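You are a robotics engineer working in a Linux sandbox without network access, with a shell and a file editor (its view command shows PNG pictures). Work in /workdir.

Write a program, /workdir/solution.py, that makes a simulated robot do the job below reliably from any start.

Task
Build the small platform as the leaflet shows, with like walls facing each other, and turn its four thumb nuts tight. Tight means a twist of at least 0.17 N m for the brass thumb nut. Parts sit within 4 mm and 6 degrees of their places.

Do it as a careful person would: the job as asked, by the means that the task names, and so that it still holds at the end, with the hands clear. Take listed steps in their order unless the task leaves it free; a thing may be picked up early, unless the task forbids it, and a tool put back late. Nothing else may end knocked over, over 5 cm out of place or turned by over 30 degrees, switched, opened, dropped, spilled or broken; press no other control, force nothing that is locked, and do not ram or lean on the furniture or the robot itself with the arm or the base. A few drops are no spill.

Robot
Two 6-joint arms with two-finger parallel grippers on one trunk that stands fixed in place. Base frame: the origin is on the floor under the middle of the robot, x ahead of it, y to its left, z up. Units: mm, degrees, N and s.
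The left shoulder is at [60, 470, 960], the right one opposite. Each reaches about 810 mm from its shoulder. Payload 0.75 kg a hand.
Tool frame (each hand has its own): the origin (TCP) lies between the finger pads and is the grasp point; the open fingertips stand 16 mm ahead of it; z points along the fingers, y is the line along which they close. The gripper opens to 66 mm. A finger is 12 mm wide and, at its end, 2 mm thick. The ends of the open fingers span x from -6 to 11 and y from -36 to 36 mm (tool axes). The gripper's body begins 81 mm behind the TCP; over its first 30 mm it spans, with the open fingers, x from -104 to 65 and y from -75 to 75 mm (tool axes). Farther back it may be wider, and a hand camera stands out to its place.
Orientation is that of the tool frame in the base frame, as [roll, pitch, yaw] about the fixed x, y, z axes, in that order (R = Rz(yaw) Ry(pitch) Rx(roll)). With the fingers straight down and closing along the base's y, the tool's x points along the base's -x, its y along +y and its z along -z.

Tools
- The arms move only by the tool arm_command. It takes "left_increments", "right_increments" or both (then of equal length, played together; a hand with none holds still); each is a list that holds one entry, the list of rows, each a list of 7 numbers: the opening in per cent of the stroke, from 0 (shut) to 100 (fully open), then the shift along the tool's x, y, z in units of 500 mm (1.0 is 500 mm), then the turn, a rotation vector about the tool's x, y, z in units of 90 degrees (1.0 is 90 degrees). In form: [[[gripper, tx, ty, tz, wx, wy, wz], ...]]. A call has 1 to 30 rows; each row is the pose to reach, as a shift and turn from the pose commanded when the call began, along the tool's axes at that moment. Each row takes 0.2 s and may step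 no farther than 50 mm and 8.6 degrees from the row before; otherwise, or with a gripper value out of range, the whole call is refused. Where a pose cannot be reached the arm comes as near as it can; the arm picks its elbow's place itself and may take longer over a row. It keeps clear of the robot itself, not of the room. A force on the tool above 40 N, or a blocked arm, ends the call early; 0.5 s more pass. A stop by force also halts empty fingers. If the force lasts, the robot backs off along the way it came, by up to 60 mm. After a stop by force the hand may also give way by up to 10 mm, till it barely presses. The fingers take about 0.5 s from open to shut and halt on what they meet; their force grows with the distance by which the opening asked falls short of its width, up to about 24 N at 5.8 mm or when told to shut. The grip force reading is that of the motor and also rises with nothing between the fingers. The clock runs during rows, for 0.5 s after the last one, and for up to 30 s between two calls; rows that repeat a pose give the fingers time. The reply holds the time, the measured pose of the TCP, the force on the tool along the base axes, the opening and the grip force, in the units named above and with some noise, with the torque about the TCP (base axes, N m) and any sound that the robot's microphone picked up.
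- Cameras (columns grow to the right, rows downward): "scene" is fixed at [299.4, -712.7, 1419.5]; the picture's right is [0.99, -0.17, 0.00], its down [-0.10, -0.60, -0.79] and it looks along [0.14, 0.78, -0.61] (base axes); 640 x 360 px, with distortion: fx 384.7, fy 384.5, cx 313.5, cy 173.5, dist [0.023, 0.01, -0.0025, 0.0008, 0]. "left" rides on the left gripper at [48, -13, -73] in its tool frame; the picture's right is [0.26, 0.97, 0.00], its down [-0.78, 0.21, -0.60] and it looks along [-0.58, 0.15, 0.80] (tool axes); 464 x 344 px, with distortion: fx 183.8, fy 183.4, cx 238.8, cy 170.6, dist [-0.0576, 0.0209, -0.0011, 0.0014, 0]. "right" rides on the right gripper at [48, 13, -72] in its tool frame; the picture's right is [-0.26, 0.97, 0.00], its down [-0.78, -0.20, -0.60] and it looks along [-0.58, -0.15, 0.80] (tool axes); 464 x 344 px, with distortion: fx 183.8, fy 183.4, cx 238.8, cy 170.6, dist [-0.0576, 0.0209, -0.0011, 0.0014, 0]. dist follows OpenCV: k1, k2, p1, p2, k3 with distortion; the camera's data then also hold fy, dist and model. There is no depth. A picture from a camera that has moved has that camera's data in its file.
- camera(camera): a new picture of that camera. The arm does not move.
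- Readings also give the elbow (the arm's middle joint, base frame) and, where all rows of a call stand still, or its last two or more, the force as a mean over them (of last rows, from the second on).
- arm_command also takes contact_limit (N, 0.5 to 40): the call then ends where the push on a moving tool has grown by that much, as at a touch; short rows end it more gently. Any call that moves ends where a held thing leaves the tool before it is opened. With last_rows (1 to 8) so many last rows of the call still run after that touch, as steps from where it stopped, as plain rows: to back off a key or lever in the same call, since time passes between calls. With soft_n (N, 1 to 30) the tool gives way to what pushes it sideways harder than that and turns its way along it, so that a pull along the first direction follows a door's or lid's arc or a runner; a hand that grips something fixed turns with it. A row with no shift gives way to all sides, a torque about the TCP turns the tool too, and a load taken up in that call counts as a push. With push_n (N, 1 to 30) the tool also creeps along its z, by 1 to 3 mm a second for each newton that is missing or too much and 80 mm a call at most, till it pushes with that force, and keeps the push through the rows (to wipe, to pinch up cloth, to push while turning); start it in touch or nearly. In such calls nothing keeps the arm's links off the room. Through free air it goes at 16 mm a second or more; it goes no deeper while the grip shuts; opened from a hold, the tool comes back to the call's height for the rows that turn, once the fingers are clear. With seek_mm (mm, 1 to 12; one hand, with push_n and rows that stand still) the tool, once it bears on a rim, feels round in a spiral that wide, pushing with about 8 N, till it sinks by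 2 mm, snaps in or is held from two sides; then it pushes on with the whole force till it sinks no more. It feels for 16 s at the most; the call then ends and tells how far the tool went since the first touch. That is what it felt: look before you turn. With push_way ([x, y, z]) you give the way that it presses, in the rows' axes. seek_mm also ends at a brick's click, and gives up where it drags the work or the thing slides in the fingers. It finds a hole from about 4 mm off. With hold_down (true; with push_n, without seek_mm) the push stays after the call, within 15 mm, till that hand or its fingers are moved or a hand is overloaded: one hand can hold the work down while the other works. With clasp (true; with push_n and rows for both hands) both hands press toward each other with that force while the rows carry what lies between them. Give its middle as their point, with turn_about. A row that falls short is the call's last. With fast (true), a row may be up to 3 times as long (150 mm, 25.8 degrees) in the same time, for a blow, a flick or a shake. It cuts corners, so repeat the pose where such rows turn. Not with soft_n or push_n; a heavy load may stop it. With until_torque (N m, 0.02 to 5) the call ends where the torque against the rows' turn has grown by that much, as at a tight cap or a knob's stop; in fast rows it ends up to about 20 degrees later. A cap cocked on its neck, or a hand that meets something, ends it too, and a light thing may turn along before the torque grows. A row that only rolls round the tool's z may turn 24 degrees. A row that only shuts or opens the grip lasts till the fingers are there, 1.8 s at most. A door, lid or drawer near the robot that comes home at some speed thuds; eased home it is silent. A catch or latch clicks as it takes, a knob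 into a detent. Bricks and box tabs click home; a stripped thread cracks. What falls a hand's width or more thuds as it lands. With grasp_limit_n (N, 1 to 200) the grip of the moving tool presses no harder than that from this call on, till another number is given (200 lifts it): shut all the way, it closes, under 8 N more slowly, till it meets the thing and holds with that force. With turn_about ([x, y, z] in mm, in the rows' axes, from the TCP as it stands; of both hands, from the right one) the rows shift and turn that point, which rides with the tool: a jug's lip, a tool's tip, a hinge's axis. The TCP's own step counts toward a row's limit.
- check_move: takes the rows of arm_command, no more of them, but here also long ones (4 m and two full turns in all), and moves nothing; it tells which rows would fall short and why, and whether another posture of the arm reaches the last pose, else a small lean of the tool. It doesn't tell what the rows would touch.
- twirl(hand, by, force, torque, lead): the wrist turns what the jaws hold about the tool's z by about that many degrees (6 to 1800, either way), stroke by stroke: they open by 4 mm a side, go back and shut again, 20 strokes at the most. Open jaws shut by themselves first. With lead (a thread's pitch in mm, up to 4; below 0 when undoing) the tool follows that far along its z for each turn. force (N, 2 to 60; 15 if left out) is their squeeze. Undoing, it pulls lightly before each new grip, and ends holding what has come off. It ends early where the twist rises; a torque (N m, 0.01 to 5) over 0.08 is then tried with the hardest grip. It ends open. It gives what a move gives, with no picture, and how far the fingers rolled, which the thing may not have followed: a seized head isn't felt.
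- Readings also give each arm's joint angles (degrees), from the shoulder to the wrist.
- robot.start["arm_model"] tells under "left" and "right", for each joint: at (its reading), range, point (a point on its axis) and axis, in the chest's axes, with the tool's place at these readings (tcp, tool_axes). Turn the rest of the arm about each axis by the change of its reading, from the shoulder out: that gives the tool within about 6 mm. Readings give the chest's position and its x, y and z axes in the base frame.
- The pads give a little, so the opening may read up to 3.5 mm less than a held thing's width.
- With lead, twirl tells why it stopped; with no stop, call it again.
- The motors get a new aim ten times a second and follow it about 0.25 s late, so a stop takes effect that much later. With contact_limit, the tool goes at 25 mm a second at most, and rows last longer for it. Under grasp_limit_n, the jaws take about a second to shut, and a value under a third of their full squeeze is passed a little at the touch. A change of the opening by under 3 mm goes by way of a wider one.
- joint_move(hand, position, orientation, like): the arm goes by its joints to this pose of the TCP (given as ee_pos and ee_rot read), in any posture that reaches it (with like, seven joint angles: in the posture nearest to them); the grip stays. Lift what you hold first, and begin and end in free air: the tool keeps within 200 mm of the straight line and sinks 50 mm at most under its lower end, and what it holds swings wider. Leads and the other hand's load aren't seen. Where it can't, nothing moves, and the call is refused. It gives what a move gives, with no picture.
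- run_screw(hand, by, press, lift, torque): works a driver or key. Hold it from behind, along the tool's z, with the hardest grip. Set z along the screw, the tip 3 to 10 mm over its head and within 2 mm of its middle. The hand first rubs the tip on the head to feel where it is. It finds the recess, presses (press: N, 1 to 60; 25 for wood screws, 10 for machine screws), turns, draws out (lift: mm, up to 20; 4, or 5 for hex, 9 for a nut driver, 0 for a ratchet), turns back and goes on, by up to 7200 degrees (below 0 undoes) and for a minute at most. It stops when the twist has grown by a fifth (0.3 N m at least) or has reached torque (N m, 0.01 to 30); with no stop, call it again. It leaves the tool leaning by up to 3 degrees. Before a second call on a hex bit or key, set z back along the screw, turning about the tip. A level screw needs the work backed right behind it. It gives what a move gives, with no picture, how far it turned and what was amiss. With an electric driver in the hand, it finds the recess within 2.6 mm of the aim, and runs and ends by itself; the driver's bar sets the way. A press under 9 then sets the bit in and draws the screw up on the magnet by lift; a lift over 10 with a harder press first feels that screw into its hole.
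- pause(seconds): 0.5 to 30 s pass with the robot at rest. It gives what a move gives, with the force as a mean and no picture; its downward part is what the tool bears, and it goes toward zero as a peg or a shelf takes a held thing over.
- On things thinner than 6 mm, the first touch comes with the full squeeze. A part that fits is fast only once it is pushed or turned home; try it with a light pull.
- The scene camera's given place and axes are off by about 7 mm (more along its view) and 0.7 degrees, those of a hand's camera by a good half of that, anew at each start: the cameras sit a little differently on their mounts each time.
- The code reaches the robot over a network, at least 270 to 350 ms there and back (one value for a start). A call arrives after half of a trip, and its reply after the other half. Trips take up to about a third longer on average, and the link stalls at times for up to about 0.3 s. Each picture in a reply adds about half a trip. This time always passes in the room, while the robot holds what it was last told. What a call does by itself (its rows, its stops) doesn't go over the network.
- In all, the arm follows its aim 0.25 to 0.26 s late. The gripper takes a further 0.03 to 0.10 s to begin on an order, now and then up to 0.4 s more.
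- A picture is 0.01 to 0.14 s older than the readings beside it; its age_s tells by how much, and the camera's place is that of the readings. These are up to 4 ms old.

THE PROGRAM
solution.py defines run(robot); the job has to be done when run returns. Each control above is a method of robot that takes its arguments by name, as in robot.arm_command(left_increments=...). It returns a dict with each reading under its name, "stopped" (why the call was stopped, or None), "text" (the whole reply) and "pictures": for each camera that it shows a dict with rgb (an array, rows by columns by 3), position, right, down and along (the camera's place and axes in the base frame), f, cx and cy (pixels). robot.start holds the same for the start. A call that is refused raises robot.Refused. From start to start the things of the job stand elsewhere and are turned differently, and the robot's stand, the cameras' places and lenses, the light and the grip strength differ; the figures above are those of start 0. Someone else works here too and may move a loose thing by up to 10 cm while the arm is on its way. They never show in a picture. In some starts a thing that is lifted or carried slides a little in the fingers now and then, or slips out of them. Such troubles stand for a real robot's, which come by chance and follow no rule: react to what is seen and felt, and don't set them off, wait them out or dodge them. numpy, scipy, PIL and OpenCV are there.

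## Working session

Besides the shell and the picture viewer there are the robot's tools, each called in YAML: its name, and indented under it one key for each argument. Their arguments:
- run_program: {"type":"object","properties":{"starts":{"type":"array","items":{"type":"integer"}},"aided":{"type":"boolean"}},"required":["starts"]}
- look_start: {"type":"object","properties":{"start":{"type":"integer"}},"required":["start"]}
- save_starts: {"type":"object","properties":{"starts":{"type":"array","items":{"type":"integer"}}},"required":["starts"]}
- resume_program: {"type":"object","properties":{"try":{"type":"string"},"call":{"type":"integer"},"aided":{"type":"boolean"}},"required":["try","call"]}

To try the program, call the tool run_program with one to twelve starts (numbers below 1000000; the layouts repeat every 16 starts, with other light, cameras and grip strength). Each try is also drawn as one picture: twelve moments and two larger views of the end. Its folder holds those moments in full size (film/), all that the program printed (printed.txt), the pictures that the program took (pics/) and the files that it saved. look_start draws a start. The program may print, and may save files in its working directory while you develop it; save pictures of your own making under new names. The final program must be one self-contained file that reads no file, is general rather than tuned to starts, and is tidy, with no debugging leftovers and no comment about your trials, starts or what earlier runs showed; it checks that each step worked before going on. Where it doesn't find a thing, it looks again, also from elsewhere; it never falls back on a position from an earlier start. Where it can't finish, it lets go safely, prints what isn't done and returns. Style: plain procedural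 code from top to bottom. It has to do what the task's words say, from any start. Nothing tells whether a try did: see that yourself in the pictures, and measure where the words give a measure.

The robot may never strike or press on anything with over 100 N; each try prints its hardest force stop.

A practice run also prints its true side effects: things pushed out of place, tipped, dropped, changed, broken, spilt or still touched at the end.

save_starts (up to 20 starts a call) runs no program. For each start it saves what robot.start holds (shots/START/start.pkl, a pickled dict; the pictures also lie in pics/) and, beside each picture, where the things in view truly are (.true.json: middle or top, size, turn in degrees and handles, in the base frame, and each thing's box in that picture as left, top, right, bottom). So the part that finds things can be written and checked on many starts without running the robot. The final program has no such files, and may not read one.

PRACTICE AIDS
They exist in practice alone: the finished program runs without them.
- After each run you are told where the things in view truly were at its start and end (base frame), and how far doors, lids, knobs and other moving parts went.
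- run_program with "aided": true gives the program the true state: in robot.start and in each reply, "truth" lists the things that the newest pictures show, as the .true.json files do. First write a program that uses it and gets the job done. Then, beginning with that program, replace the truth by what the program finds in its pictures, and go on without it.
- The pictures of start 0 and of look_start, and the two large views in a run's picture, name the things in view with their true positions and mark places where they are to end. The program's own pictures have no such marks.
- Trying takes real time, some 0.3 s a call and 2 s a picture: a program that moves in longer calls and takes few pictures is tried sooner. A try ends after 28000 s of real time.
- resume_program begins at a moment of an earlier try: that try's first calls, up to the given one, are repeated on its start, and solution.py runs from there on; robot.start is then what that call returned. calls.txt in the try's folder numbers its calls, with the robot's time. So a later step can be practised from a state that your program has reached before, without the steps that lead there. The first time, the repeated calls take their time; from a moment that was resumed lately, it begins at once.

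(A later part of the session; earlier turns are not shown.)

```bash
cd /workdir; ls runs/003_start0 runs/003_start0/pics runs/003_start0/film; head -c 1500 runs/003_start0/printed.txt; echo; grep -n -A3 "^0\.[0-9]* " runs/003_start0/printed.txt | cut -c1-300 | head; cat runs/003_start0/calls.txt | head -5
```

```text
runs/003_start0:
calls.txt
film
film.png
log.pkl
pics
printed.txt
solution.py

runs/003_start0/film:
00_0s.png
01_5s.png
02_5s.png
03_6s.png
04_6s.png
05_11s.png
06_11s.png
07_16s.png
08_16s.png
09_19s.png
10_19s.png
11_19s.png

runs/003_start0/pics:
000_left.json
000_left.png
000_right.json
000_right.png
000_scene.json
000_scene.png
003_left.json
003_left.png
005_left.json
005_left.png
007_left.json
007_left.png
009_left.json
009_left.png
011_left.json
011_left.png
013_scene.json
013_scene.png
015_left.json
015_left.png
019_left.json
019_left.png
022_right.json
022_right.png
024_right.json
024_right.png
027_right.json
027_right.png
028_scene.json
028_scene.png
['Refused', 'start']
[{'name': 'platform base', 'centre': [629.0, 114.0, 805.0], 'size': [180.0, 180.0, 129.0], 'yaw': 162.0, 'tilt': 0, 'foot_top_z': [740.0, 869.0]}, {'name': 'slotted post', 'centre': [703.0, -185.0, 790.0], 'size': [25.0, 25.0, 100.0], 'yaw': 110.0, 'tilt': 0, 'foot_top_z': [740.0, 840.0]}, {'name': 'slotted post', 'centre': [462.0, -140.0, 790.0], 'size': [25.0, 25.0, 100.0], 'yaw': 53.0, 'tilt': 0, 'foot_top_z': [740.0, 840.0]}, {'name': 'slotted post', 'centre': [384.0, -180.0, 790.0], 'size': [25.0, 25.0, 100.0], 'yaw': 93.0, 'tilt': 0, 'foot_top_z': [740.0, 840.0]}, {'name': 'slotted post', 'centre': [464.0, -2.0, 790.0], 'size': [25.0, 25.0, 100.0], 'yaw': -15.0, 'tilt': 0, 'foot_top_z': [740.0, 840.0]}, {'name': 'white wall panel', 'centre': [534.0, 441.0, 795.0], 'size':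 [120.0, 5.0, 95.0], 'yaw': 1.0, 'tilt': 0, 'foot_top_z': [748.0, 843.0]}, {'name': 'black wall panel', 'centre': [535.0, 401.0, 795.0], 'size': [120.0, 5.0, 95.0], 'yaw': 1.0, 'tilt': 0, 'foot_top_z': [748.0, 843.0]}, {'name': 'black wall panel', 'centre': [536.0, 321.0, 795.0], 'size': [120.0, 5.0, 95.0], 'yaw': 1.0, 'tilt': 0, 'foot_top_z': [748.0, 843.0]}, {'name': 'white wall panel', 'centre': [535.0, 361.0, 795.0], 'size': [120.0, 5.0, 95.0], 'yaw': 1.0, 'tilt': 0, 'foot_top_z': [748.0, 843.0]}, {'name': 'top plate', 'centre': [570.0, -277.0, 759.0], 'size': [160.0, 160.0, 6.0], 'yaw': -88.0, 'tilt': 0, 'foot_top_z': [756.0, 762.0]}, {'name': 'brass thumb nut', 'centre': [445.
3:0.3932831287384033 t: 0.9
4-left_ee_pos: [311.5, 167.3, 1051.0]
5-left_ee_rot: [179.3, -0.7, 179.8]
6-left_wrist_force: [1.8, -1.5, 1.5]
1 0.9 s arm_command
2 1.6 s camera
3 2.6 s camera
4 3.4 s camera
5 4.3 s camera
```

View /workdir/runs/003_start0/film.png

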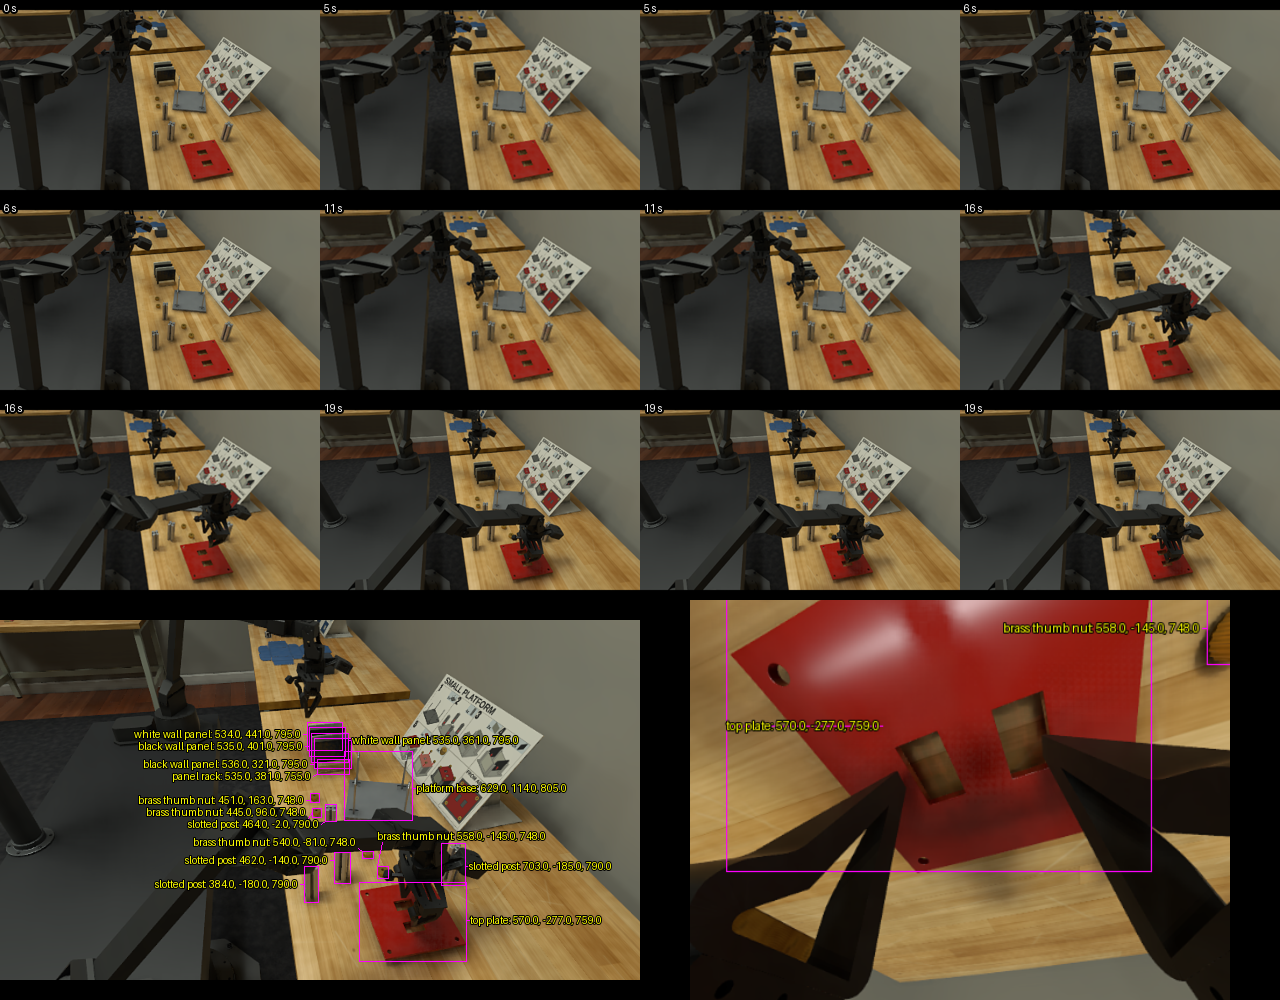

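```bash
cd /workdir; cat > dev/tile.py <<'E'
#!/usr/bin/env python3
"""tile.py out cols scale files..."""
import sys,cv2,numpy as np,os
out,cols,sc=sys.argv[1],int(sys.argv[2]),float(sys.argv[3])
ims=[]
for f in sys.argv[4:]:
    crop=None
    if '@' in f: f,c=f.split('@'); crop=list(map(int,c.split(',')))
    im=cv2.imread(f)
    if crop: im=im[crop[1]:crop[3],crop[0]:crop[2]]
    im=cv2.resize(im,None,fx=sc,fy=sc,interpolation=cv2.INTER_CUBIC if sc>=1 else cv2.INTER_AREA)
    g=float(os.environ.get('G',1))
    if g!=1: im=(255*(im/255.)**(1/g)).astype(np.uint8)
    cv2.putText(im,os.path.basename(f)[:-4],(3,14),0,0.5,(0,255,255),1); ims.append(im)
H=max(i.shape[0] for i in ims);W=max(i.shape[1] for i in ims)
rows=(len(ims)+cols-1)//cols
o=np.zeros((rows*H,cols*W,3),np.uint8)
for k,i in enumerate(ims): o[k//cols*H:k//cols*H+i.shape[0],k%cols*W:k%cols*W+i.shape[1]]=i
cv2.imwrite('/workdir/v/'+out+'.png',o)
E
chmod +x dev/tile.py; cd runs/003_start0/pics; ../../../dev/tile.py a 2 1.5 015_left.png 019_left.png 024_right.png 003_left.png
```

```text
(no output)
```

View /workdir/v/a.png

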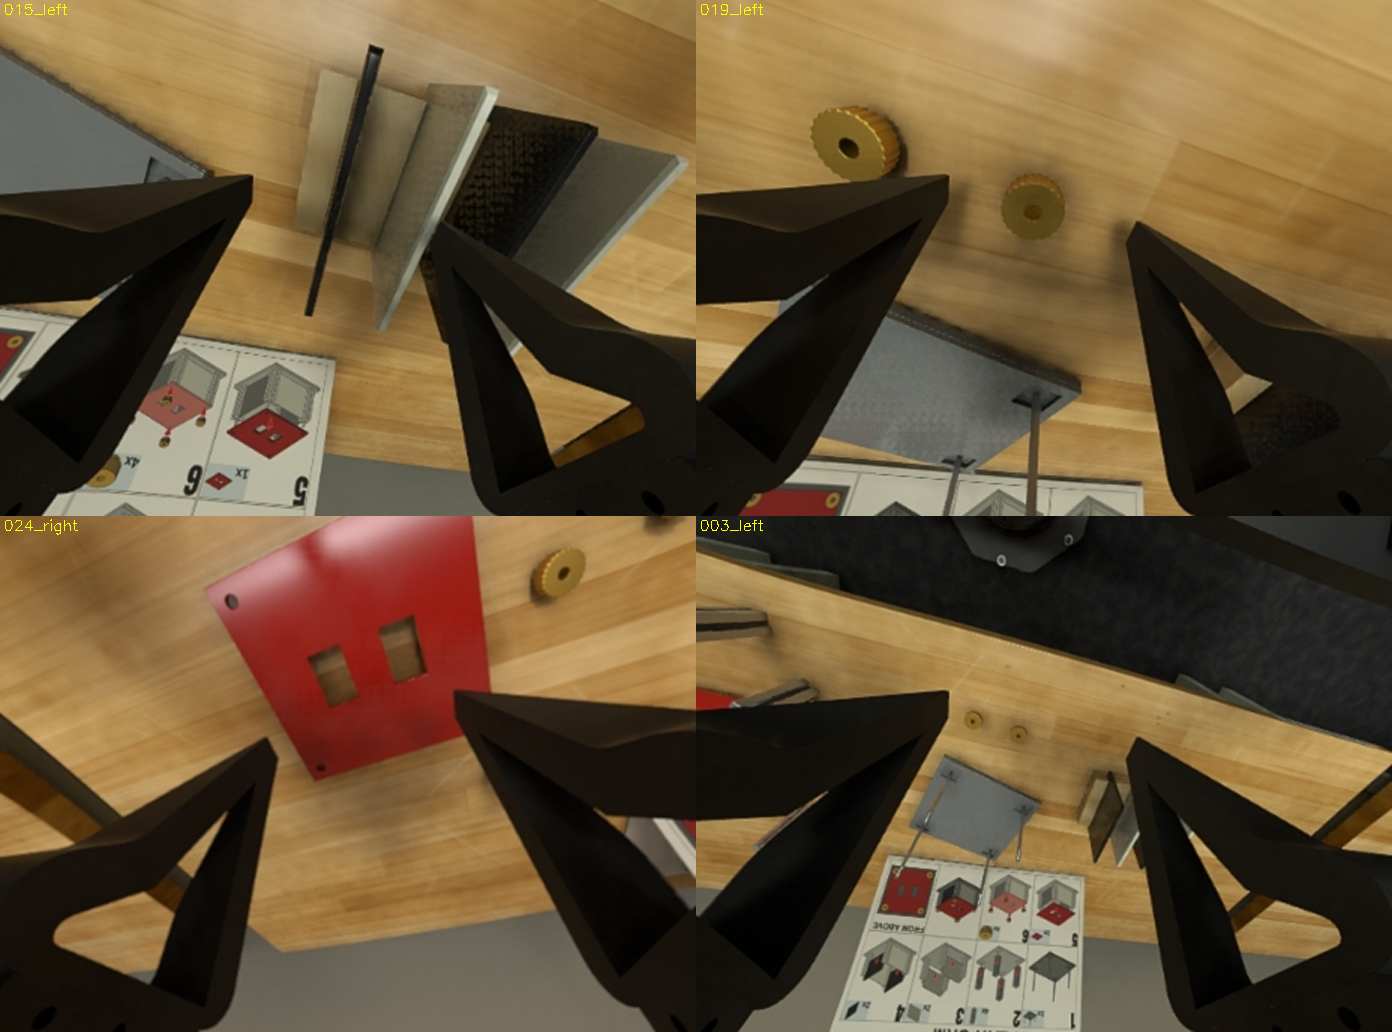

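```bash
cd /workdir; cat > dev/kin.py <<'E'
import numpy as np, pickle, time, os
from scipy.spatial.transform import Rotation as Ro
SHOULDER={'left':np.array([60.,470,960]),'right':np.array([60.,-470,960])}
L1,L2,L3,BEND=305.85,300.0,199.75,np.radians(11.23)
def rx(a): c,s=np.cos(a),np.sin(a); return np.array([[1,0,0],[0,c,-s],[0,s,c]])
def ry(a): c,s=np.cos(a),np.sin(a); return np.array([[c,0,s],[0,1,0],[-s,0,c]])
def rz(a): c,s=np.cos(a),np.sin(a); return np.array([[c,-s,0],[s,c,0],[0,0,1]])
def pose(R,p):
    T=np.eye(4);T[:3,:3]=R;T[:3,3]=p;return T
def fk(h,q):
    R1=rz(q[0]); e=SHOULDER[h]+R1@ry(q[1]+BEND)@[0,0,L1]
    R3=R1@ry(q[1]+q[2]); w=e+R3@[0,0,L2]
    R=R3@rz(q[3])@ry(q[4])@rz(q[5])
    return pose(R,w+R[:,2]*L3)
def ik(h,T):
    R=T[:3,:3]; w=T[:3,3]-R[:,2]*L3-SHOULDER[h]
    q0=np.arctan2(w[1],w[0]); r=np.hypot(w[0],w[1]); d=np.hypot(r,w[2])
    c=(d*d-L1*L1-L2*L2)/(2*L1*L2)
    if abs(c)>1: return None
    el=np.arccos(c); up=np.arctan2(r,w[2])-np.arctan2(L2*np.sin(el),L1+L2*np.cos(el))
    M=(rz(q0)@ry(up+el)).T@R
    return np.array([q0,up-BEND,el+BEND,np.arctan2(M[1,2],M[0,2]),np.arccos(np.clip(M[2,2],-1,1)),np.arctan2(M[2,1],-M[2,0])])
def readq(r,h):
    a=np.radians(r[h+'_joint angles']); s=-1 if h=='left' else 1
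    return np.array([s*a[0],a[1],a[3],s*a[4],a[5],s*a[6]])
def readT(r,h): return pose(Ro.from_euler('xyz',r[h+'_ee_rot'],degrees=True).as_matrix(),r[h+'_ee_pos'])
def tilted(h,p,tilt,roll=0):
    d=np.array(p,float)-SHOULDER[h]
    return pose(rz(np.arctan2(d[1],d[0]))@ry(np.pi-np.radians(tilt))@rz(np.radians(roll)),p)
def down(p,yaw): return pose(rz(np.radians(yaw))@ry(np.pi),p)
E
cat > dev/xlib.py <<'E'
LOG=[]; CMD={}; GRIP={'left':100,'right':100}; LAST={}; ROB=[]
def call(name,tag=None,**kw):
    r=getattr(ROB[0],name)(**kw)
    if 't' in r: LAST.update(r)
    LOG.append(dict(name=name,tag=tag,kw=kw,r=r,last={k:v for k,v in LAST.items() if k not in('pictures','text')}))
    return r
def note(): LOG[-1]['cmd']={k:v.copy() for k,v in CMD.items()}
def jm(h,T):
    r=call('joint_move',hand=h,position=[float(x) for x in T[:3,3]],orientation=[float(x) for x in Ro.from_matrix(T[:3,:3]).as_euler('xyz',degrees=True)])
    CMD[h]=T.copy(); note(); return r
def mv(h,T=None,g=None,v=30,w=6,hold=0,tag=None,**kw):
    if T is None: T=CMD[h]
    if g is not None: GRIP[h]=g
    A=CMD[h].copy(); rv=Ro.from_matrix(A[:3,:3].T@T[:3,:3]).as_rotvec(); d=T[:3,3]-A[:3,3]
    n=int(max(1,np.ceil(np.linalg.norm(d)/v),np.ceil(np.degrees(np.linalg.norm(rv))/w)))
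    Ts=[pose(A[:3,:3]@Ro.from_rotvec(rv*k/n).as_matrix(),A[:3,3]+d*k/n) for k in range(1,n+1)]+[T]*hold
    return path(h,Ts,tag=tag,**kw)
def path(h,Ts,tag=None,**kw):
    for i in range(0,len(Ts),30):
        rows=[]
        for X in Ts[i:i+30]:
            D=np.linalg.inv(CMD[h])@X
            rows.append([float(GRIP[h]),*map(float,D[:3,3]/500),*map(float,Ro.from_matrix(D[:3,:3]).as_rotvec()/(np.pi/2))])
        r=call('arm_command',tag=tag,**{h+'_increments':[rows]},**kw); CMD[h]=X.copy(); note()
        if r['stopped']: print('STOPPED',r['stopped']); break
    return r
def cam(c,tag=None):
    r=call('camera',tag=tag,camera=c); note(); return r
def show(h,s=''):
    r=LAST; print(s,'t',r['t'],'cmd',np.round(CMD[h][:3,3],1),'at',r[h+'_ee_pos'],r[h+'_ee_rot'],'F',r[h+'_wrist_force'],r[h+'_ft_torque'],'gap',r[h+'_finger_gap'],r[h+'_grip_force'])
def run(robot):
    ROB.append(robot); LAST.update(robot.start); LOG.append(dict(name='start',tag=None,r=robot.start,last={k:v for k,v in LAST.items() if k not in('pictures','text')},cmd={}))
    try: main(robot)
    finally: pickle.dump(LOG,open('log.pkl','wb'))
E
cat > /tmp/t.py <<'E'
import sys; sys.path.insert(0,'dev')
from kin import *
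np.set_printoptions(precision=2,suppress=True)
for s in range(0,16,3):
    st=pickle.load(open(f'shots/{s}/start.pkl','rb'))
    for h in ['left','right']:
        m=st['arm_model'][h]; q=readq({h+'_joint angles':m['at']},h); P=np.array(m['point'])
        print(fk(h,q)[:3,3]-[0,0,960]-m['tcp'],np.degrees(ik(h,readT(st,h))-q),np.linalg.norm(P[3]-P[1]),np.linalg.norm(P[5]-P[3]),np.linalg.norm(P[5]-m['tcp']))
E
python3 /tmp/t.py
cat > dev/x1.py <<'E'
def main(robot):
    h='left'
    jm('right',tilted('right',[300,-350,1000],0))
    jm(h,tilted(h,[400,200,980],0))
    for p,t,ro in [([640,200,1000],65,-10),([670,140,980],70,-10),([640,80,950],65,-10)]:
        T=tilted(h,p,t,ro); print(np.degrees(ik(h,T))); mv(h,T,hold=2); show(h); cam(h)
    cam('scene')
    for p,t,ro in [([600,130,930],35,0),([540,74,900],25,0),([585,195,895],15,0),([585,195,895],15,60),([585,195,895],15,-60),([500,200,950],0,0),([480,150,930],0,-40),([480,250,930],0,40)]:
        T=tilted(h,p,t,ro); print(np.degrees(ik(h,T))); mv(h,T,hold=2); show(h); cam(h)
    rng=np.random.default_rng(0)
    q0=ik(h,tilted(h,[420,150,930],0)); mv(h,fk(h,q0),hold=2)
    for j in range(6):
        for a in [0.3,0.6,0.9,1.2,1.5,1.2,0.9,0.6,0.3,0,-0.3,-0.6,-0.9,-1.2,-1.5,-1.2,-0.9,-0.6,-0.3,0]:
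            q=q0.copy(); q[j]+=np.radians(a); mv(h,fk(h,q),hold=1,tag=('sweep',j,a))
    for i in range(4):
        call('pause',tag='pause',seconds=1.0); note()
    mv(h,tilted(h,[330,330,1000],0))
    h='right'
    for p,t,ro in [([384,-180,900],0,0),([384,-180,865],0,40),([462,-140,870],0,-15),([440,-60,900],0,0),([500,-60,930],25,0)]:
        T=tilted(h,p,t,ro); print(np.degrees(ik(h,T))); mv(h,T,hold=2); show(h); cam(h)
    mv(h,tilted(h,[300,-100,1000],70,0),hold=2)
    for ro in [-90,-45,0,45,90,150]:
        mv('left',down([330,40,950],ro-60),hold=2); cam(h,tag='other')
E
cat dev/kin.py dev/xlib.py dev/x1.py > solution.py
```

```text
[-0.03  0.04  0.06] [-0.02 -0.1   0.17  0.07 -0.1  -0.13] 305.8076846647252 300.00643326435517 199.74506251719967
[-0.12 -0.03  0.02] [ 0.02 -0.01 -0.01 -0.04 -0.03  0.05] 305.8370971612175 299.9865830333083 199.7429097615232
[-0.06 -0.07  0.01] [-0.02  0.01 -0.03  0.07  0.03 -0.06] 305.88556683831945 299.9533463723984 199.7511952404791
[-0.05 -0.02 -0.08] [-0.    0.01 -0.    0.   -0.01  0.01] 305.87230995956463 300.01873274847355 199.74368575752274
[-0.   -0.01  0.08] [-0.04 -0.01  0.01  0.07 -0.02 -0.11] 305.8399091027853 299.9586804878299 199.7455130910329
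[-0.07  0.   -0.01] [ 0.02  0.01  0.   -0.1  -0.03  0.11] 305.87914279989735 300.0202326510664 199.75252188645828
[-0.1  -0.03  0.02] [ 0.01 -0.03  0.04  0.03  0.01 -0.05] 305.88407935033166 300.0023999904001 199.7455130910329
[-0.06 -0.02 -0.05] [ 0.02  0.01 -0.04 -0.07 -0.03  0.09] 305.8788158732147 299.88426100747597 199.74078201509073
[ 0.   -0.05 -0.03] [-0.01  0.03 -0.03  0.03  0.01 -0.02] 305.81572883028764 300.0091498604667 199.74368575752274
[-0.03  0.06 -0.01] [ 0.   -0.01 -0.01 -0.07 -0.02  0.1 ] 305.85725428702847 300.04676302203296 199.74891739381218
[-0.05 -0.   -0.08] [-0.03 -0.04  0.07  0.08 -0.05 -0.08] 305.824786438248 300.0623601853455 199.751470582822
[-0.07  0.05  0.03] [ 0.01 -0.05  0.05 -0.01 -0.06  0.03] 305.90251715211497 299.9656980389591 199.75349809202342
```

run_program:
  starts: [0]
  aided: true

```text
start 0: the program ran to its end; ended at 251 s after 174 calls; force stops 0; side effects: none; picture: runs/004_start0/film.png
truly, at the start (base frame, mm): platform base middle [629.0, 114.0, 805.0], turned 162.0 degrees; slotted post middle [703.0, -185.0, 790.0], turned 110.0 degrees; slotted post middle [462.0, -140.0, 790.0], turned 53.0 degrees; slotted post middle [384.0, -180.0, 790.0], turned 93.0 degrees; slotted post middle [464.0, -2.0, 790.0], turned -15.0 degrees; white wall panel middle [534.0, 441.0, 795.0], turned 1.0 degrees; black wall panel middle [535.0, 401.0, 795.0], turned 1.0 degrees; black wall panel middle [536.0, 321.0, 795.0], turned 1.0 degrees; white wall panel middle [535.0, 361.0, 795.0], turned 1.0 degrees; top plate middle [570.0, -277.0, 759.0], turned -88.0 degrees; brass thumb nut middle [445.0, 96.0, 748.0], turned 90.0 degrees; brass thumb nut middle [451.0, 163.0, 748.0], turned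 -175.0 degrees; brass thumb nut middle [540.0, -81.0, 748.0], turned 131.0 degrees; brass thumb nut middle [558.0, -145.0, 748.0], turned 67.0 degrees; panel rack middle [535.0, 381.0, 755.0], turned -89.0 degrees
truly, at the end (base frame, mm): platform base middle [623.0, 133.0, 805.0], turned 150.0 degrees; slotted post middle [703.0, -185.0, 790.0], turned 110.0 degrees; slotted post middle [462.0, -140.0, 790.0], turned 53.0 degrees; slotted post middle [384.0, -180.0, 790.0], turned 93.0 degrees; slotted post middle [464.0, -2.0, 790.0], turned -15.0 degrees; white wall panel middle [534.0, 441.0, 795.0], turned 1.0 degrees; black wall panel middle [535.0, 401.0, 795.0], turned 1.0 degrees; black wall panel middle [536.0, 321.0, 795.0], turned 1.0 degrees; white wall panel middle [535.0, 361.0, 795.0], turned 1.0 degrees; top plate middle [570.0, -277.0, 759.0], turned -88.0 degrees; brass thumb nut middle [445.0, 96.0, 748.0], turned 90.0 degrees; brass thumb nut middle [451.0, 163.0, 748.0], turned -175.0 degrees; brass thumb nut middle [540.0, -81.0, 748.0], turned 131.0 degrees; brass thumb nut middle [558.0, -145.0, 748.0], turned 67.0 degrees; plate rest middle [570.0, -277.0, 748.0], turned -88.0 degrees; panel rack middle [535.0, 381.0, 755.0], turned -89.0 degrees
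04132e+01  5.80956755e+01  8.86168850e-17
  6.46339112e+01  3.36646726e-16]
 t 21.0 cmd [585. 195. 895.] at [575.2, 186.5, 884.8] [-179.6, 13.5, 151.4] F [-5.9, 0.7, -0.3] [-0.05, -0.05, -0.04] gap 65.6 0.0
[-2.76459754e+01  4.22704132e+01  5.80956755e+01  8.86168850e-17
  6.46339112e+01  6.00000000e+01]
 t 24.9 cmd [585. 195. 895.] at [581.3, 195.7, 883.8] [168.1, 6.8, 91.9] F [-0.5, 0.7, 0.1] [0.01, 0.02, 0.08] gap 66.1 0.0
[-2.76459754e+01  4.22704132e+01  5.80956755e+01  8.86168850e-17
  6.46339112e+01 -6.00000000e+01]
 t 30.7 cmd [585. 195. 895.] at [581.7, 195.7, 883.0] [-168.3, 6.8, -147.5] F [0.4, -0.3, -0.4] [0.06, -0.01, -0.1] gap 66.1 0.1
[-3.15347919e+01  3.40489463e+01  6.08200132e+01 -3.91921970e-32
  8.51310405e+01  2.17864737e-15]
 t 34.8 cmd [500. 200. 950.] at [501.5, 201.4, 930.5] [-179.9, -1.9, 148.9] F [5.8, -3.6, 0.4] [-0.05, -0.01, 0.03] gap 66.1 0.0
[-3.73039483e+01  3.74610373e+01  5.86904850e+01  1.89130249e-31
  8.38484777e+01 -4.00000000e+01]
 t 37.8 cmd [480. 150. 930.] at [477.4, 153.6, 920.1] [178.9, -1.1, -177.5] F [-5.2, 3.5, -0.4] [-0.03, 0.01, -0.04] gap 66.1 0.2
[-2.76459754e+01  2.56652069e+01  7.87825058e+01 -8.99932507e-32
  7.55522874e+01  4.00000000e+01]
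 t 42.2 cmd [480. 250. 930.] at [476.8, 249.9, 914.9] [-178.9, -1.4, 112.6] F [4.0, -1.6, 0.3] [0.04, 0.03, 0.06] gap 66.1 0.1
[ 4.18305065e+01  2.03599453e+01  9.33806229e+01 -3.73401664e-31
  6.62594318e+01 -9.31627917e-16]
 t 211.8 cmd [ 384. -180.  900.] at [380.7, -184.0, 891.8] [-180.0, -1.4, -138.7] F [-1.8, -2.8, 0.8] [0.01, -0.02, -0.04] gap 66.1 0.1
[ 4.18305065e+01  2.33110583e+01  9.60700169e+01 -3.92257322e-31
  6.06189248e+01  4.00000000e+01]
 t 215.0 cmd [ 384. -180.  865.] at [383.5, -181.6, 862.3] [-179.6, -0.3, -178.1] F [0.5, 0.0, 1.9] [-0.03, 0.03, 0.03] gap 66.1 0.0
[ 3.93824194e+01  3.84820161e+01  6.85799487e+01 -4.15845822e-31
  7.29380352e+01 -1.50000000e+01]
 t 218.7 cmd [ 462. -140.  870.] at [455.7, -141.6, 860.2] [179.6, -1.4, -125.6] F [-3.7, -2.9, 0.7] [-0.01, -0.05, -0.03] gap 66.1 0.0
[ 4.71747441e+01  4.69200031e+01  4.72177112e+01  4.88759357e-31
  8.58622857e+01 -2.45279155e-15]
 t 221.3 cmd [440. -60. 900.] at [437.8, -63.0, 888.7] [-179.9, -1.5, -132.5] F [-5.1, -4.6, -0.3] [0.03, 0.0, 0.07] gap 66.1 0.1
[ 4.29786351e+01  3.55176038e+01  6.57344326e+01 -6.12623110e-15
  5.37479637e+01  1.17793362e-14]
 t 224.1 cmd [500. -60. 930.] at [496.7, -61.1, 906.2] [179.8, 22.4, -136.9] F [4.7, 5.7, 0.2] [-0.06, 0.05, -0.01] gap 66.1 0.0
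```

```bash
cd /workdir/runs/004_start0/pics; ls *.png | tr '\n' ' '; python3 - <<'E'
import cv2,glob
fs=sorted(glob.glob('*left.png'))[1:4]
import numpy as np
cv2.imwrite('/workdir/v/a.png',np.hstack([cv2.resize(cv2.rotate(cv2.imread(f),cv2.ROTATE_180),None,fx=1.4,fy=1.4,interpolation=cv2.INTER_CUBIC) for f in fs]))
E
```

```text
000_left.png 000_right.png 000_scene.png 005_left.png 007_left.png 009_left.png 011_scene.png 013_left.png 016_left.png 018_left.png 021_left.png 024_left.png 026_left.png 029_left.png 031_left.png 184_right.png 186_right.png 188_right.png 191_right.png 193_right.png 196_right.png 199_right.png 201_right.png 203_right.png 206_right.png 208_right.png 
```

View /workdir/v/a.png

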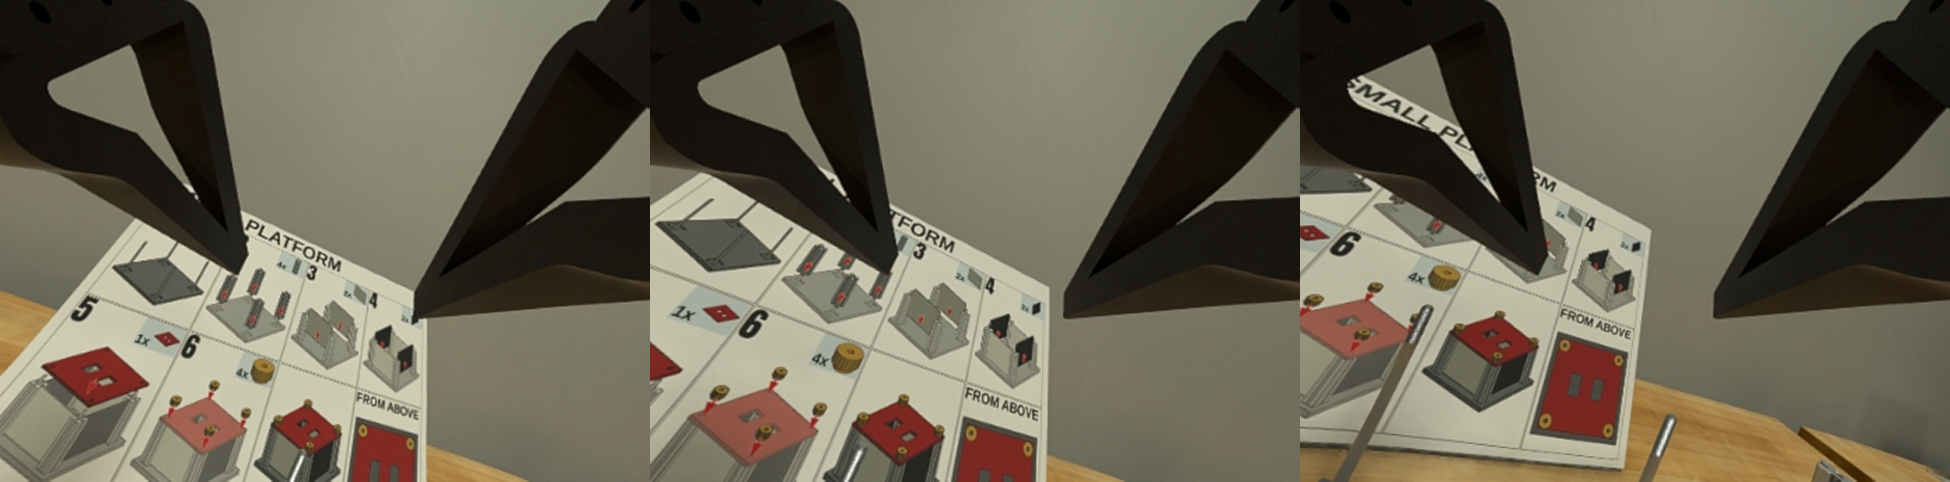

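```bash
cd /workdir/runs/004_start0/pics; ../../../dev/tile.py a 3 1.3 013_left.png 016_left.png 018_left.png 021_left.png 026_left.png 029_left.png 184_right.png 186_right.png 188_right.png; G=2 ../../../dev/tile.py b 3 1 196_right.png 199_right.png 201_right.png 203_right.png 206_right.png 208_right.png
```

```text
(no output)
```

View /workdir/v/a.png

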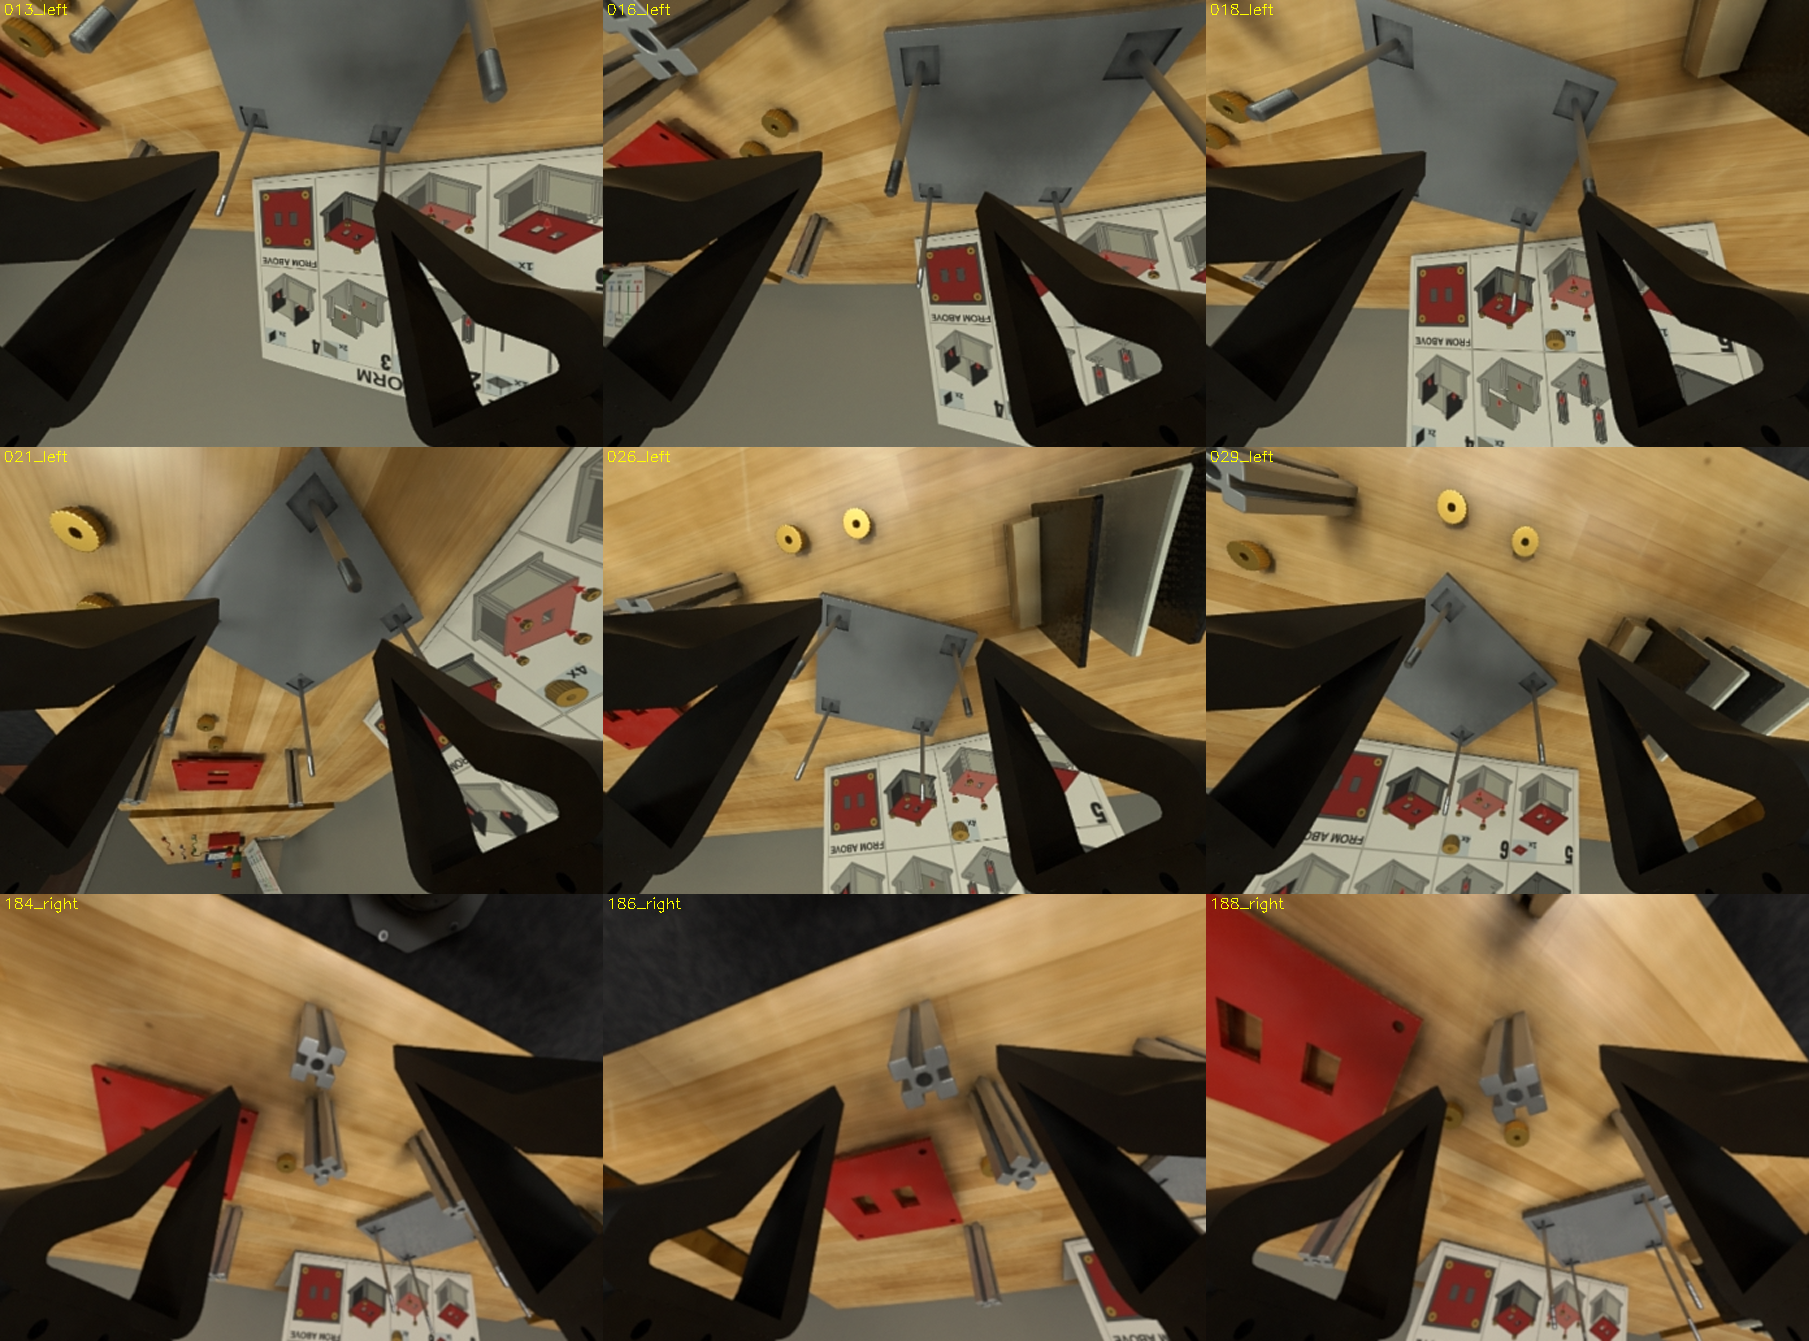

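View /workdir/v/b.png

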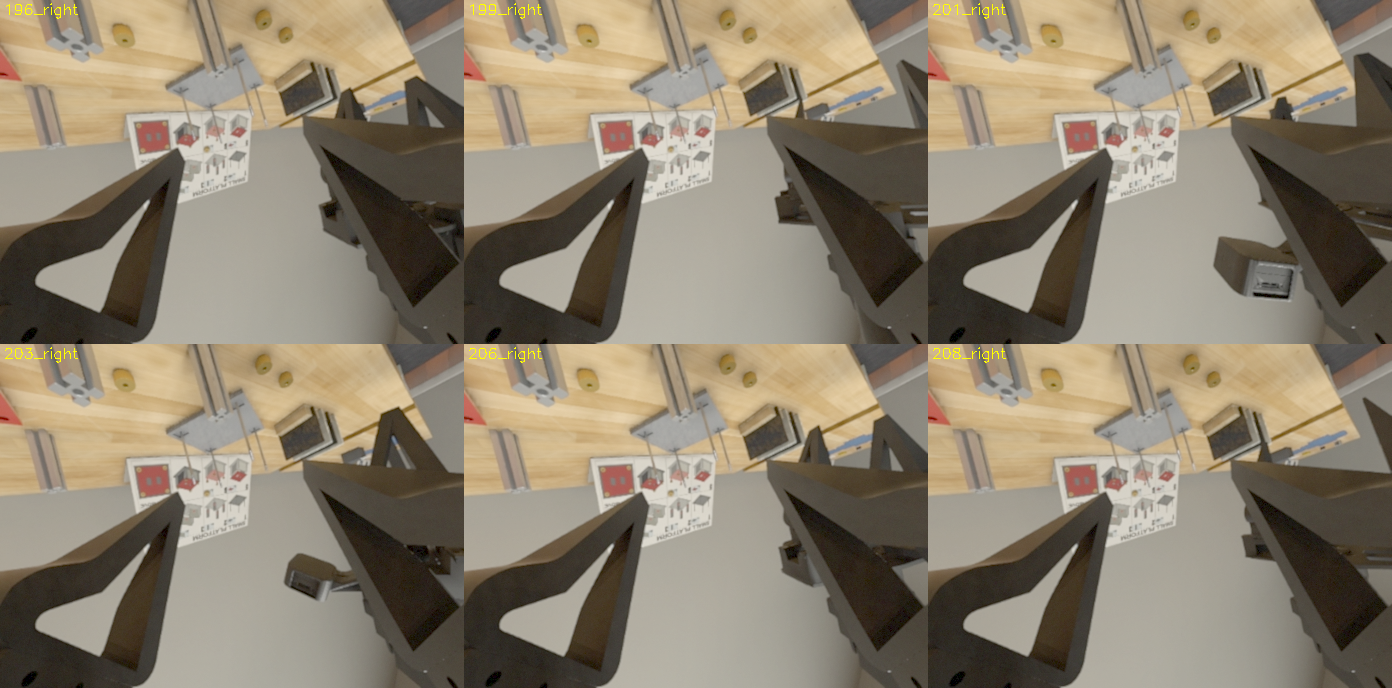

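```bash
cd /workdir; python3 -c "import matplotlib" ; cat > /tmp/t.py <<'E'
import sys; sys.path.insert(0,'dev')
from kin import *
np.set_printoptions(precision=2,suppress=True,linewidth=200)
L=pickle.load(open('runs/004_start0/log.pkl','rb'))
h='left';q0=ik(h,tilted(h,[420,150,930],0))
rows={}
for e in L:
    if isinstance(e['tag'],tuple):
        q=ik(h,readT(e['r'],h)); rows.setdefault(e['tag'][1],[]).append((e['tag'][2],np.degrees(q-q0),e['r']['t']))
    if e['tag']=='pause': print(e['r']['left_ee_pos'],e['r']['left_ee_rot'],e['r']['left_wrist_force'])
for j,r in rows.items():
    if j==0: print(np.array([x[0] for x in r]), np.diff([x[2] for x in r]))
    print(j,np.array([x[1][j] for x in r]), r[-1][1])
print(L[40]['r']['text']); print(L[4]['r']['text'])
for e in L[:32]:
    if e['name']=='arm_command': print(np.degrees(ik(h,e['cmd'][h])),np.degrees(ik(h,readT(e['r'],h))-ik(h,e['cmd'][h])),e['r']['left_wrist_force'])
E
python3 /tmp/t.py
```

```text
[418.3, 151.9, 919.7] [179.9, -1.5, 139.0] [-1.9, 2.1, -0.3]
[418.5, 151.8, 919.7] [179.9, -1.4, 139.0] [0.9, 0.6, 0.4]
[418.5, 151.7, 919.7] [179.9, -1.4, 139.0] [0.1, 0.4, 0.2]
[418.5, 151.7, 919.7] [179.9, -1.4, 139.0] [0.1, -0.5, -0.2]
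[ 0.3  0.6  0.9  1.2  1.5  1.2  0.9  0.6  0.3  0.  -0.3 -0.6 -0.9 -1.2 -1.5 -1.2 -0.9 -0.6 -0.3  0. ] [1.3 1.3 1.3 1.3 1.2 1.3 1.3 1.3 1.3 1.2 1.3 1.3 1.3 1.2 1.3 1.3 1.2 1.3 1.3]
0 [ 0.03  0.39  0.68  0.96  1.22  1.22  1.12  0.87  0.47  0.24 -0.01 -0.35 -0.63 -0.91 -1.23 -1.23 -1.02 -0.73 -0.52 -0.22] [-0.22  0.86  0.41  0.   -0.07  0.14]
1 [0.83 0.89 1.37 1.46 2.   2.06 2.04 2.1  2.05 2.02 1.76 1.36 1.19 0.98 0.61 0.51 0.45 0.48 0.55 0.51] [-0.11  0.51  0.35 -0.   -0.05 -0.04]
2 [ 0.65  0.75  1.35  1.47  1.39  1.44  1.46  1.38  0.97  0.45  0.37  0.04 -0.47 -0.44 -1.16 -1.1  -0.8  -0.64 -0.34  0.12] [-0.03  0.93  0.12 -0.1  -0.05 -0.04]
3 [-0.    0.52  0.83  0.83  1.55  1.55  1.24  0.83  0.62  0.1  -0.21 -0.42 -0.62 -0.83 -1.14 -1.14 -0.83 -0.83 -0.52 -0.  ] [-0.02  0.99  0.31 -0.    0.4  -0.05]
4 [ 0.28  0.66  0.87  1.44  1.45  1.56  1.1   0.85  0.51  0.26 -0.28 -0.29 -0.67 -1.12 -1.55 -1.47 -0.81 -0.8  -0.62 -0.43] [-0.01  0.95  0.59  0.21 -0.43  0.01]
5 [ 0.01  0.37  0.37  1.08  1.07  1.07  1.07  1.11  1.12  0.15 -0.22 -0.24 -0.24 -1.16 -1.12 -1.12 -1.11 -0.82 -0.65 -0.65] [ 0.    1.04  0.33  0.09  0.13 -0.65]
t: 63.0
left_ee_pos: [413.1, 146.0, 920.7]
left_ee_rot: [-180.0, -1.2, 137.5]
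left_wrist_force: [0.1, 0.6, 0.5]
left_ft_torque: [-0.04, -0.01, -0.04]
left_finger_gap: 66.1
left_grip_force: 0.1
left_joint angles: [42.6, 28.0, 0.0, 76.8, 0.0, 76.5, 0.0]
left_elbow: [201.6, 338.1, 1195.7]
right_ee_pos: [298.1, -350.3, 995.4]
right_ee_rot: [-179.9, -1.1, -153.7]
right_wrist_force: [0.0, 0.9, 0.2]
right_ft_torque: [0.01, -0.02, 0.0]
right_finger_gap: 66.1
right_grip_force: 0.1
right_joint angles: [26.7, -15.2, 0.0, 118.7, -0.1, 77.7, 0.4]
right_elbow: [39.8, -478.8, 1264.0]
left joints allow a turn about the tool's z of: [170.0, -170.0]
chest position: [-0.1, -0.2, 960.2]
chest axes: [[1.0, 0.0, 0.0], [0.0, 1.0, 0.0], [0.0, 0.0, 1.0]]
taken
[-24.96  25.71  87.88   0.     1.41 -10.  ] [-0.11  0.62  0.89 -2.77  0.42  2.51] [-4.3, 2.8, 1.2]
[-28.41  37.16  75.34 180.     2.5  170.  ] [ 0.14  0.49  1.02 -5.54 -0.7   5.38] [-4.2, 1.5, 0.8]
[-33.92  40.64  71.79   0.     2.58 -10.  ] [ 0.14  0.48  1.25 -1.5   0.02  1.65] [-4.6, 2.6, 0.8]
[-32.2   37.84  65.02  -0.    42.14   0.  ] [-0.01  1.6   1.12 -0.43  0.08  0.14] [-1.5, 0.8, -1.4]
[-39.52  41.84  60.23   0.    52.93  -0.  ] [-0.14  0.27  1.79  0.06 -0.66  0.09] [-4.2, 3.6, -0.6]
[-27.65  42.27  58.1    0.    64.63   0.  ] [-1.05  0.55  0.73 -0.42  0.22  0.09] [-5.9, 0.7, -0.3]
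[-27.65  42.27  58.1    0.    64.63  60.  ] [-0.13  0.71  0.66  0.09 -0.05 -0.42] [-0.5, 0.7, 0.1]
[-27.65  42.27  58.1    0.    64.63 -60.  ] [-0.09  0.97  0.29 -0.    0.22  0.46] [0.4, -0.3, -0.4]
[-31.53  34.05  60.82  -0.    85.13   0.  ] [ 0.26  2.26 -0.16 -0.11 -0.19 -0.17] [5.8, -3.6, 0.4]
[-37.3   37.46  58.69   0.    83.85 -40.  ] [0.09 0.59 0.87 0.14 0.09 0.28] [-5.2, 3.5, -0.4]
[-27.65  25.67  78.78  -0.    75.55  40.  ] [-0.21  1.49  0.56  0.04 -0.27 -0.48] [4.0, -1.6, 0.3]
[-41.63  27.16  76.33   0.    76.51   0.  ] [ 0.04  0.37  1.   -0.09  0.03  0.62] [-2.9, 3.1, -0.8]
[-41.33  27.16  76.33  -0.    76.51  -0.  ] [-0.27  0.36  0.99  0.21  0.05 -0.05] [-3.9, 2.5, -0.5]
[-41.03  27.16  76.33  -0.    76.51  -0.  ] [-0.21  0.42  0.86 -0.    0.11 -0.04] [-3.3, 2.5, -1.4]
[-40.73  27.16  76.33  -0.    76.51   0.  ] [-0.22  0.5   0.73  0.    0.18  0.15] [-2.6, 1.9, 0.4]
[-40.43  27.16  76.33  -0.    76.51  -0.  ] [-0.24  0.8   0.3   0.11  0.1   0.1 ] [0.0, -0.5, 0.2]
[-40.13  27.16  76.33  -0.    76.51  -0.  ] [-0.28  0.74  0.42  0.11  0.04  0.16] [-0.3, -0.2, -0.2]Traceback (most recent call last):
  File "<string>", line 1, in <module>
    import matplotlib
ModuleNotFoundError: No module named 'matplotlib'
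```

```bash
cd /workdir
cat > dev/x2.py <<'E'
def jpath(h,T,step=5,hold=2):
    a=ik(h,CMD[h]); b=ik(h,T)
    n=1
    while True:
        Ts=[fk(h,a+(b-a)*k/n) for k in range(n+1)]
        if all(np.linalg.norm(x[:3,3]-y[:3,3])<45 and np.degrees(Ro.from_matrix(x[:3,:3].T@y[:3,:3]).magnitude())<8.3 for x,y in zip(Ts,Ts[1:])): break
        n+=1
    return path(h,Ts[1:]+[T]*hold)
def ok(h,T):
    q=ik(h,T)
    return q is not None and q[1]<np.radians(66) and q[2]>np.radians(28) and np.radians(10)<q[4]<np.radians(120) and abs(q[5])<np.radians(165) and abs(q[3])<np.radians(100)
def polar(h,az,r,z):
    s=1 if h=='right' else -1
    return SHOULDER[h]*[1,1,0]+[r*np.cos(np.radians(az)),s*r*np.sin(np.radians(az)),z]
def main(robot):
    rng=np.random.default_rng(int(abs(robot.start['left_ee_pos'][0]*10)))
    things={}
    def see(r):
        for t in r['truth']: things[(t['name'],tuple(t['centre']))]=t
    for h in ['left','right']: jm(h,tilted(h,polar(h,0,230,1000),0))
    see(cam('scene',tag='park0'))
    for h in ['left','right']:
        for az,r,z,t in [(-10,330,1080,15),(25,380,1080,20),(55,420,1080,20)]:
            jpath(h,tilted(h,polar(h,az,r,z),t)); see(cam(h,tag='survey'))
        see(cam('scene',tag='park1'))
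        for g in [70,40,15,0,100]:
            mv(h,g=g,hold=2); cam(h,tag='finger')
        bx=[t for t in things.values() if t['name']=='platform base'][0]['centre'][0]
        ts=[t for t in things.values() if t['name'] not in('leaflet','plate rest','panel rack') and np.linalg.norm((np.array(t['centre'])-SHOULDER[h])[:2])<760]
        n=0
        while n<22:
            t=ts[rng.integers(len(ts))] if rng.random()<.6 else [t for t in things.values() if t['name']==('platform base' if h=='left' or rng.random()<.5 else 'top plate')][0]
            c=np.array(t['centre']); T=tilted(h,c,rng.choice([0,0,15,30]),rng.uniform(-1,1)*rng.choice([50,150]))
            z=rng.uniform(920,980); T[:3,3]=c-T[:3,2]*(z-c[2])/-T[2,2]+T[:3,0]*rng.uniform(-10,50)
            if not ok(h,T) or T[0,3]>bx+30: continue
            jpath(h,T); see(cam(h,tag='view')); n+=1
        jpath(h,tilted(h,polar(h,0,230,1000),0))
    pickle.dump(list(things.values()),open('things.pkl','wb'))
E
cat dev/kin.py dev/xlib.py dev/x2.py > solution.py
```

```text
(no output)
```

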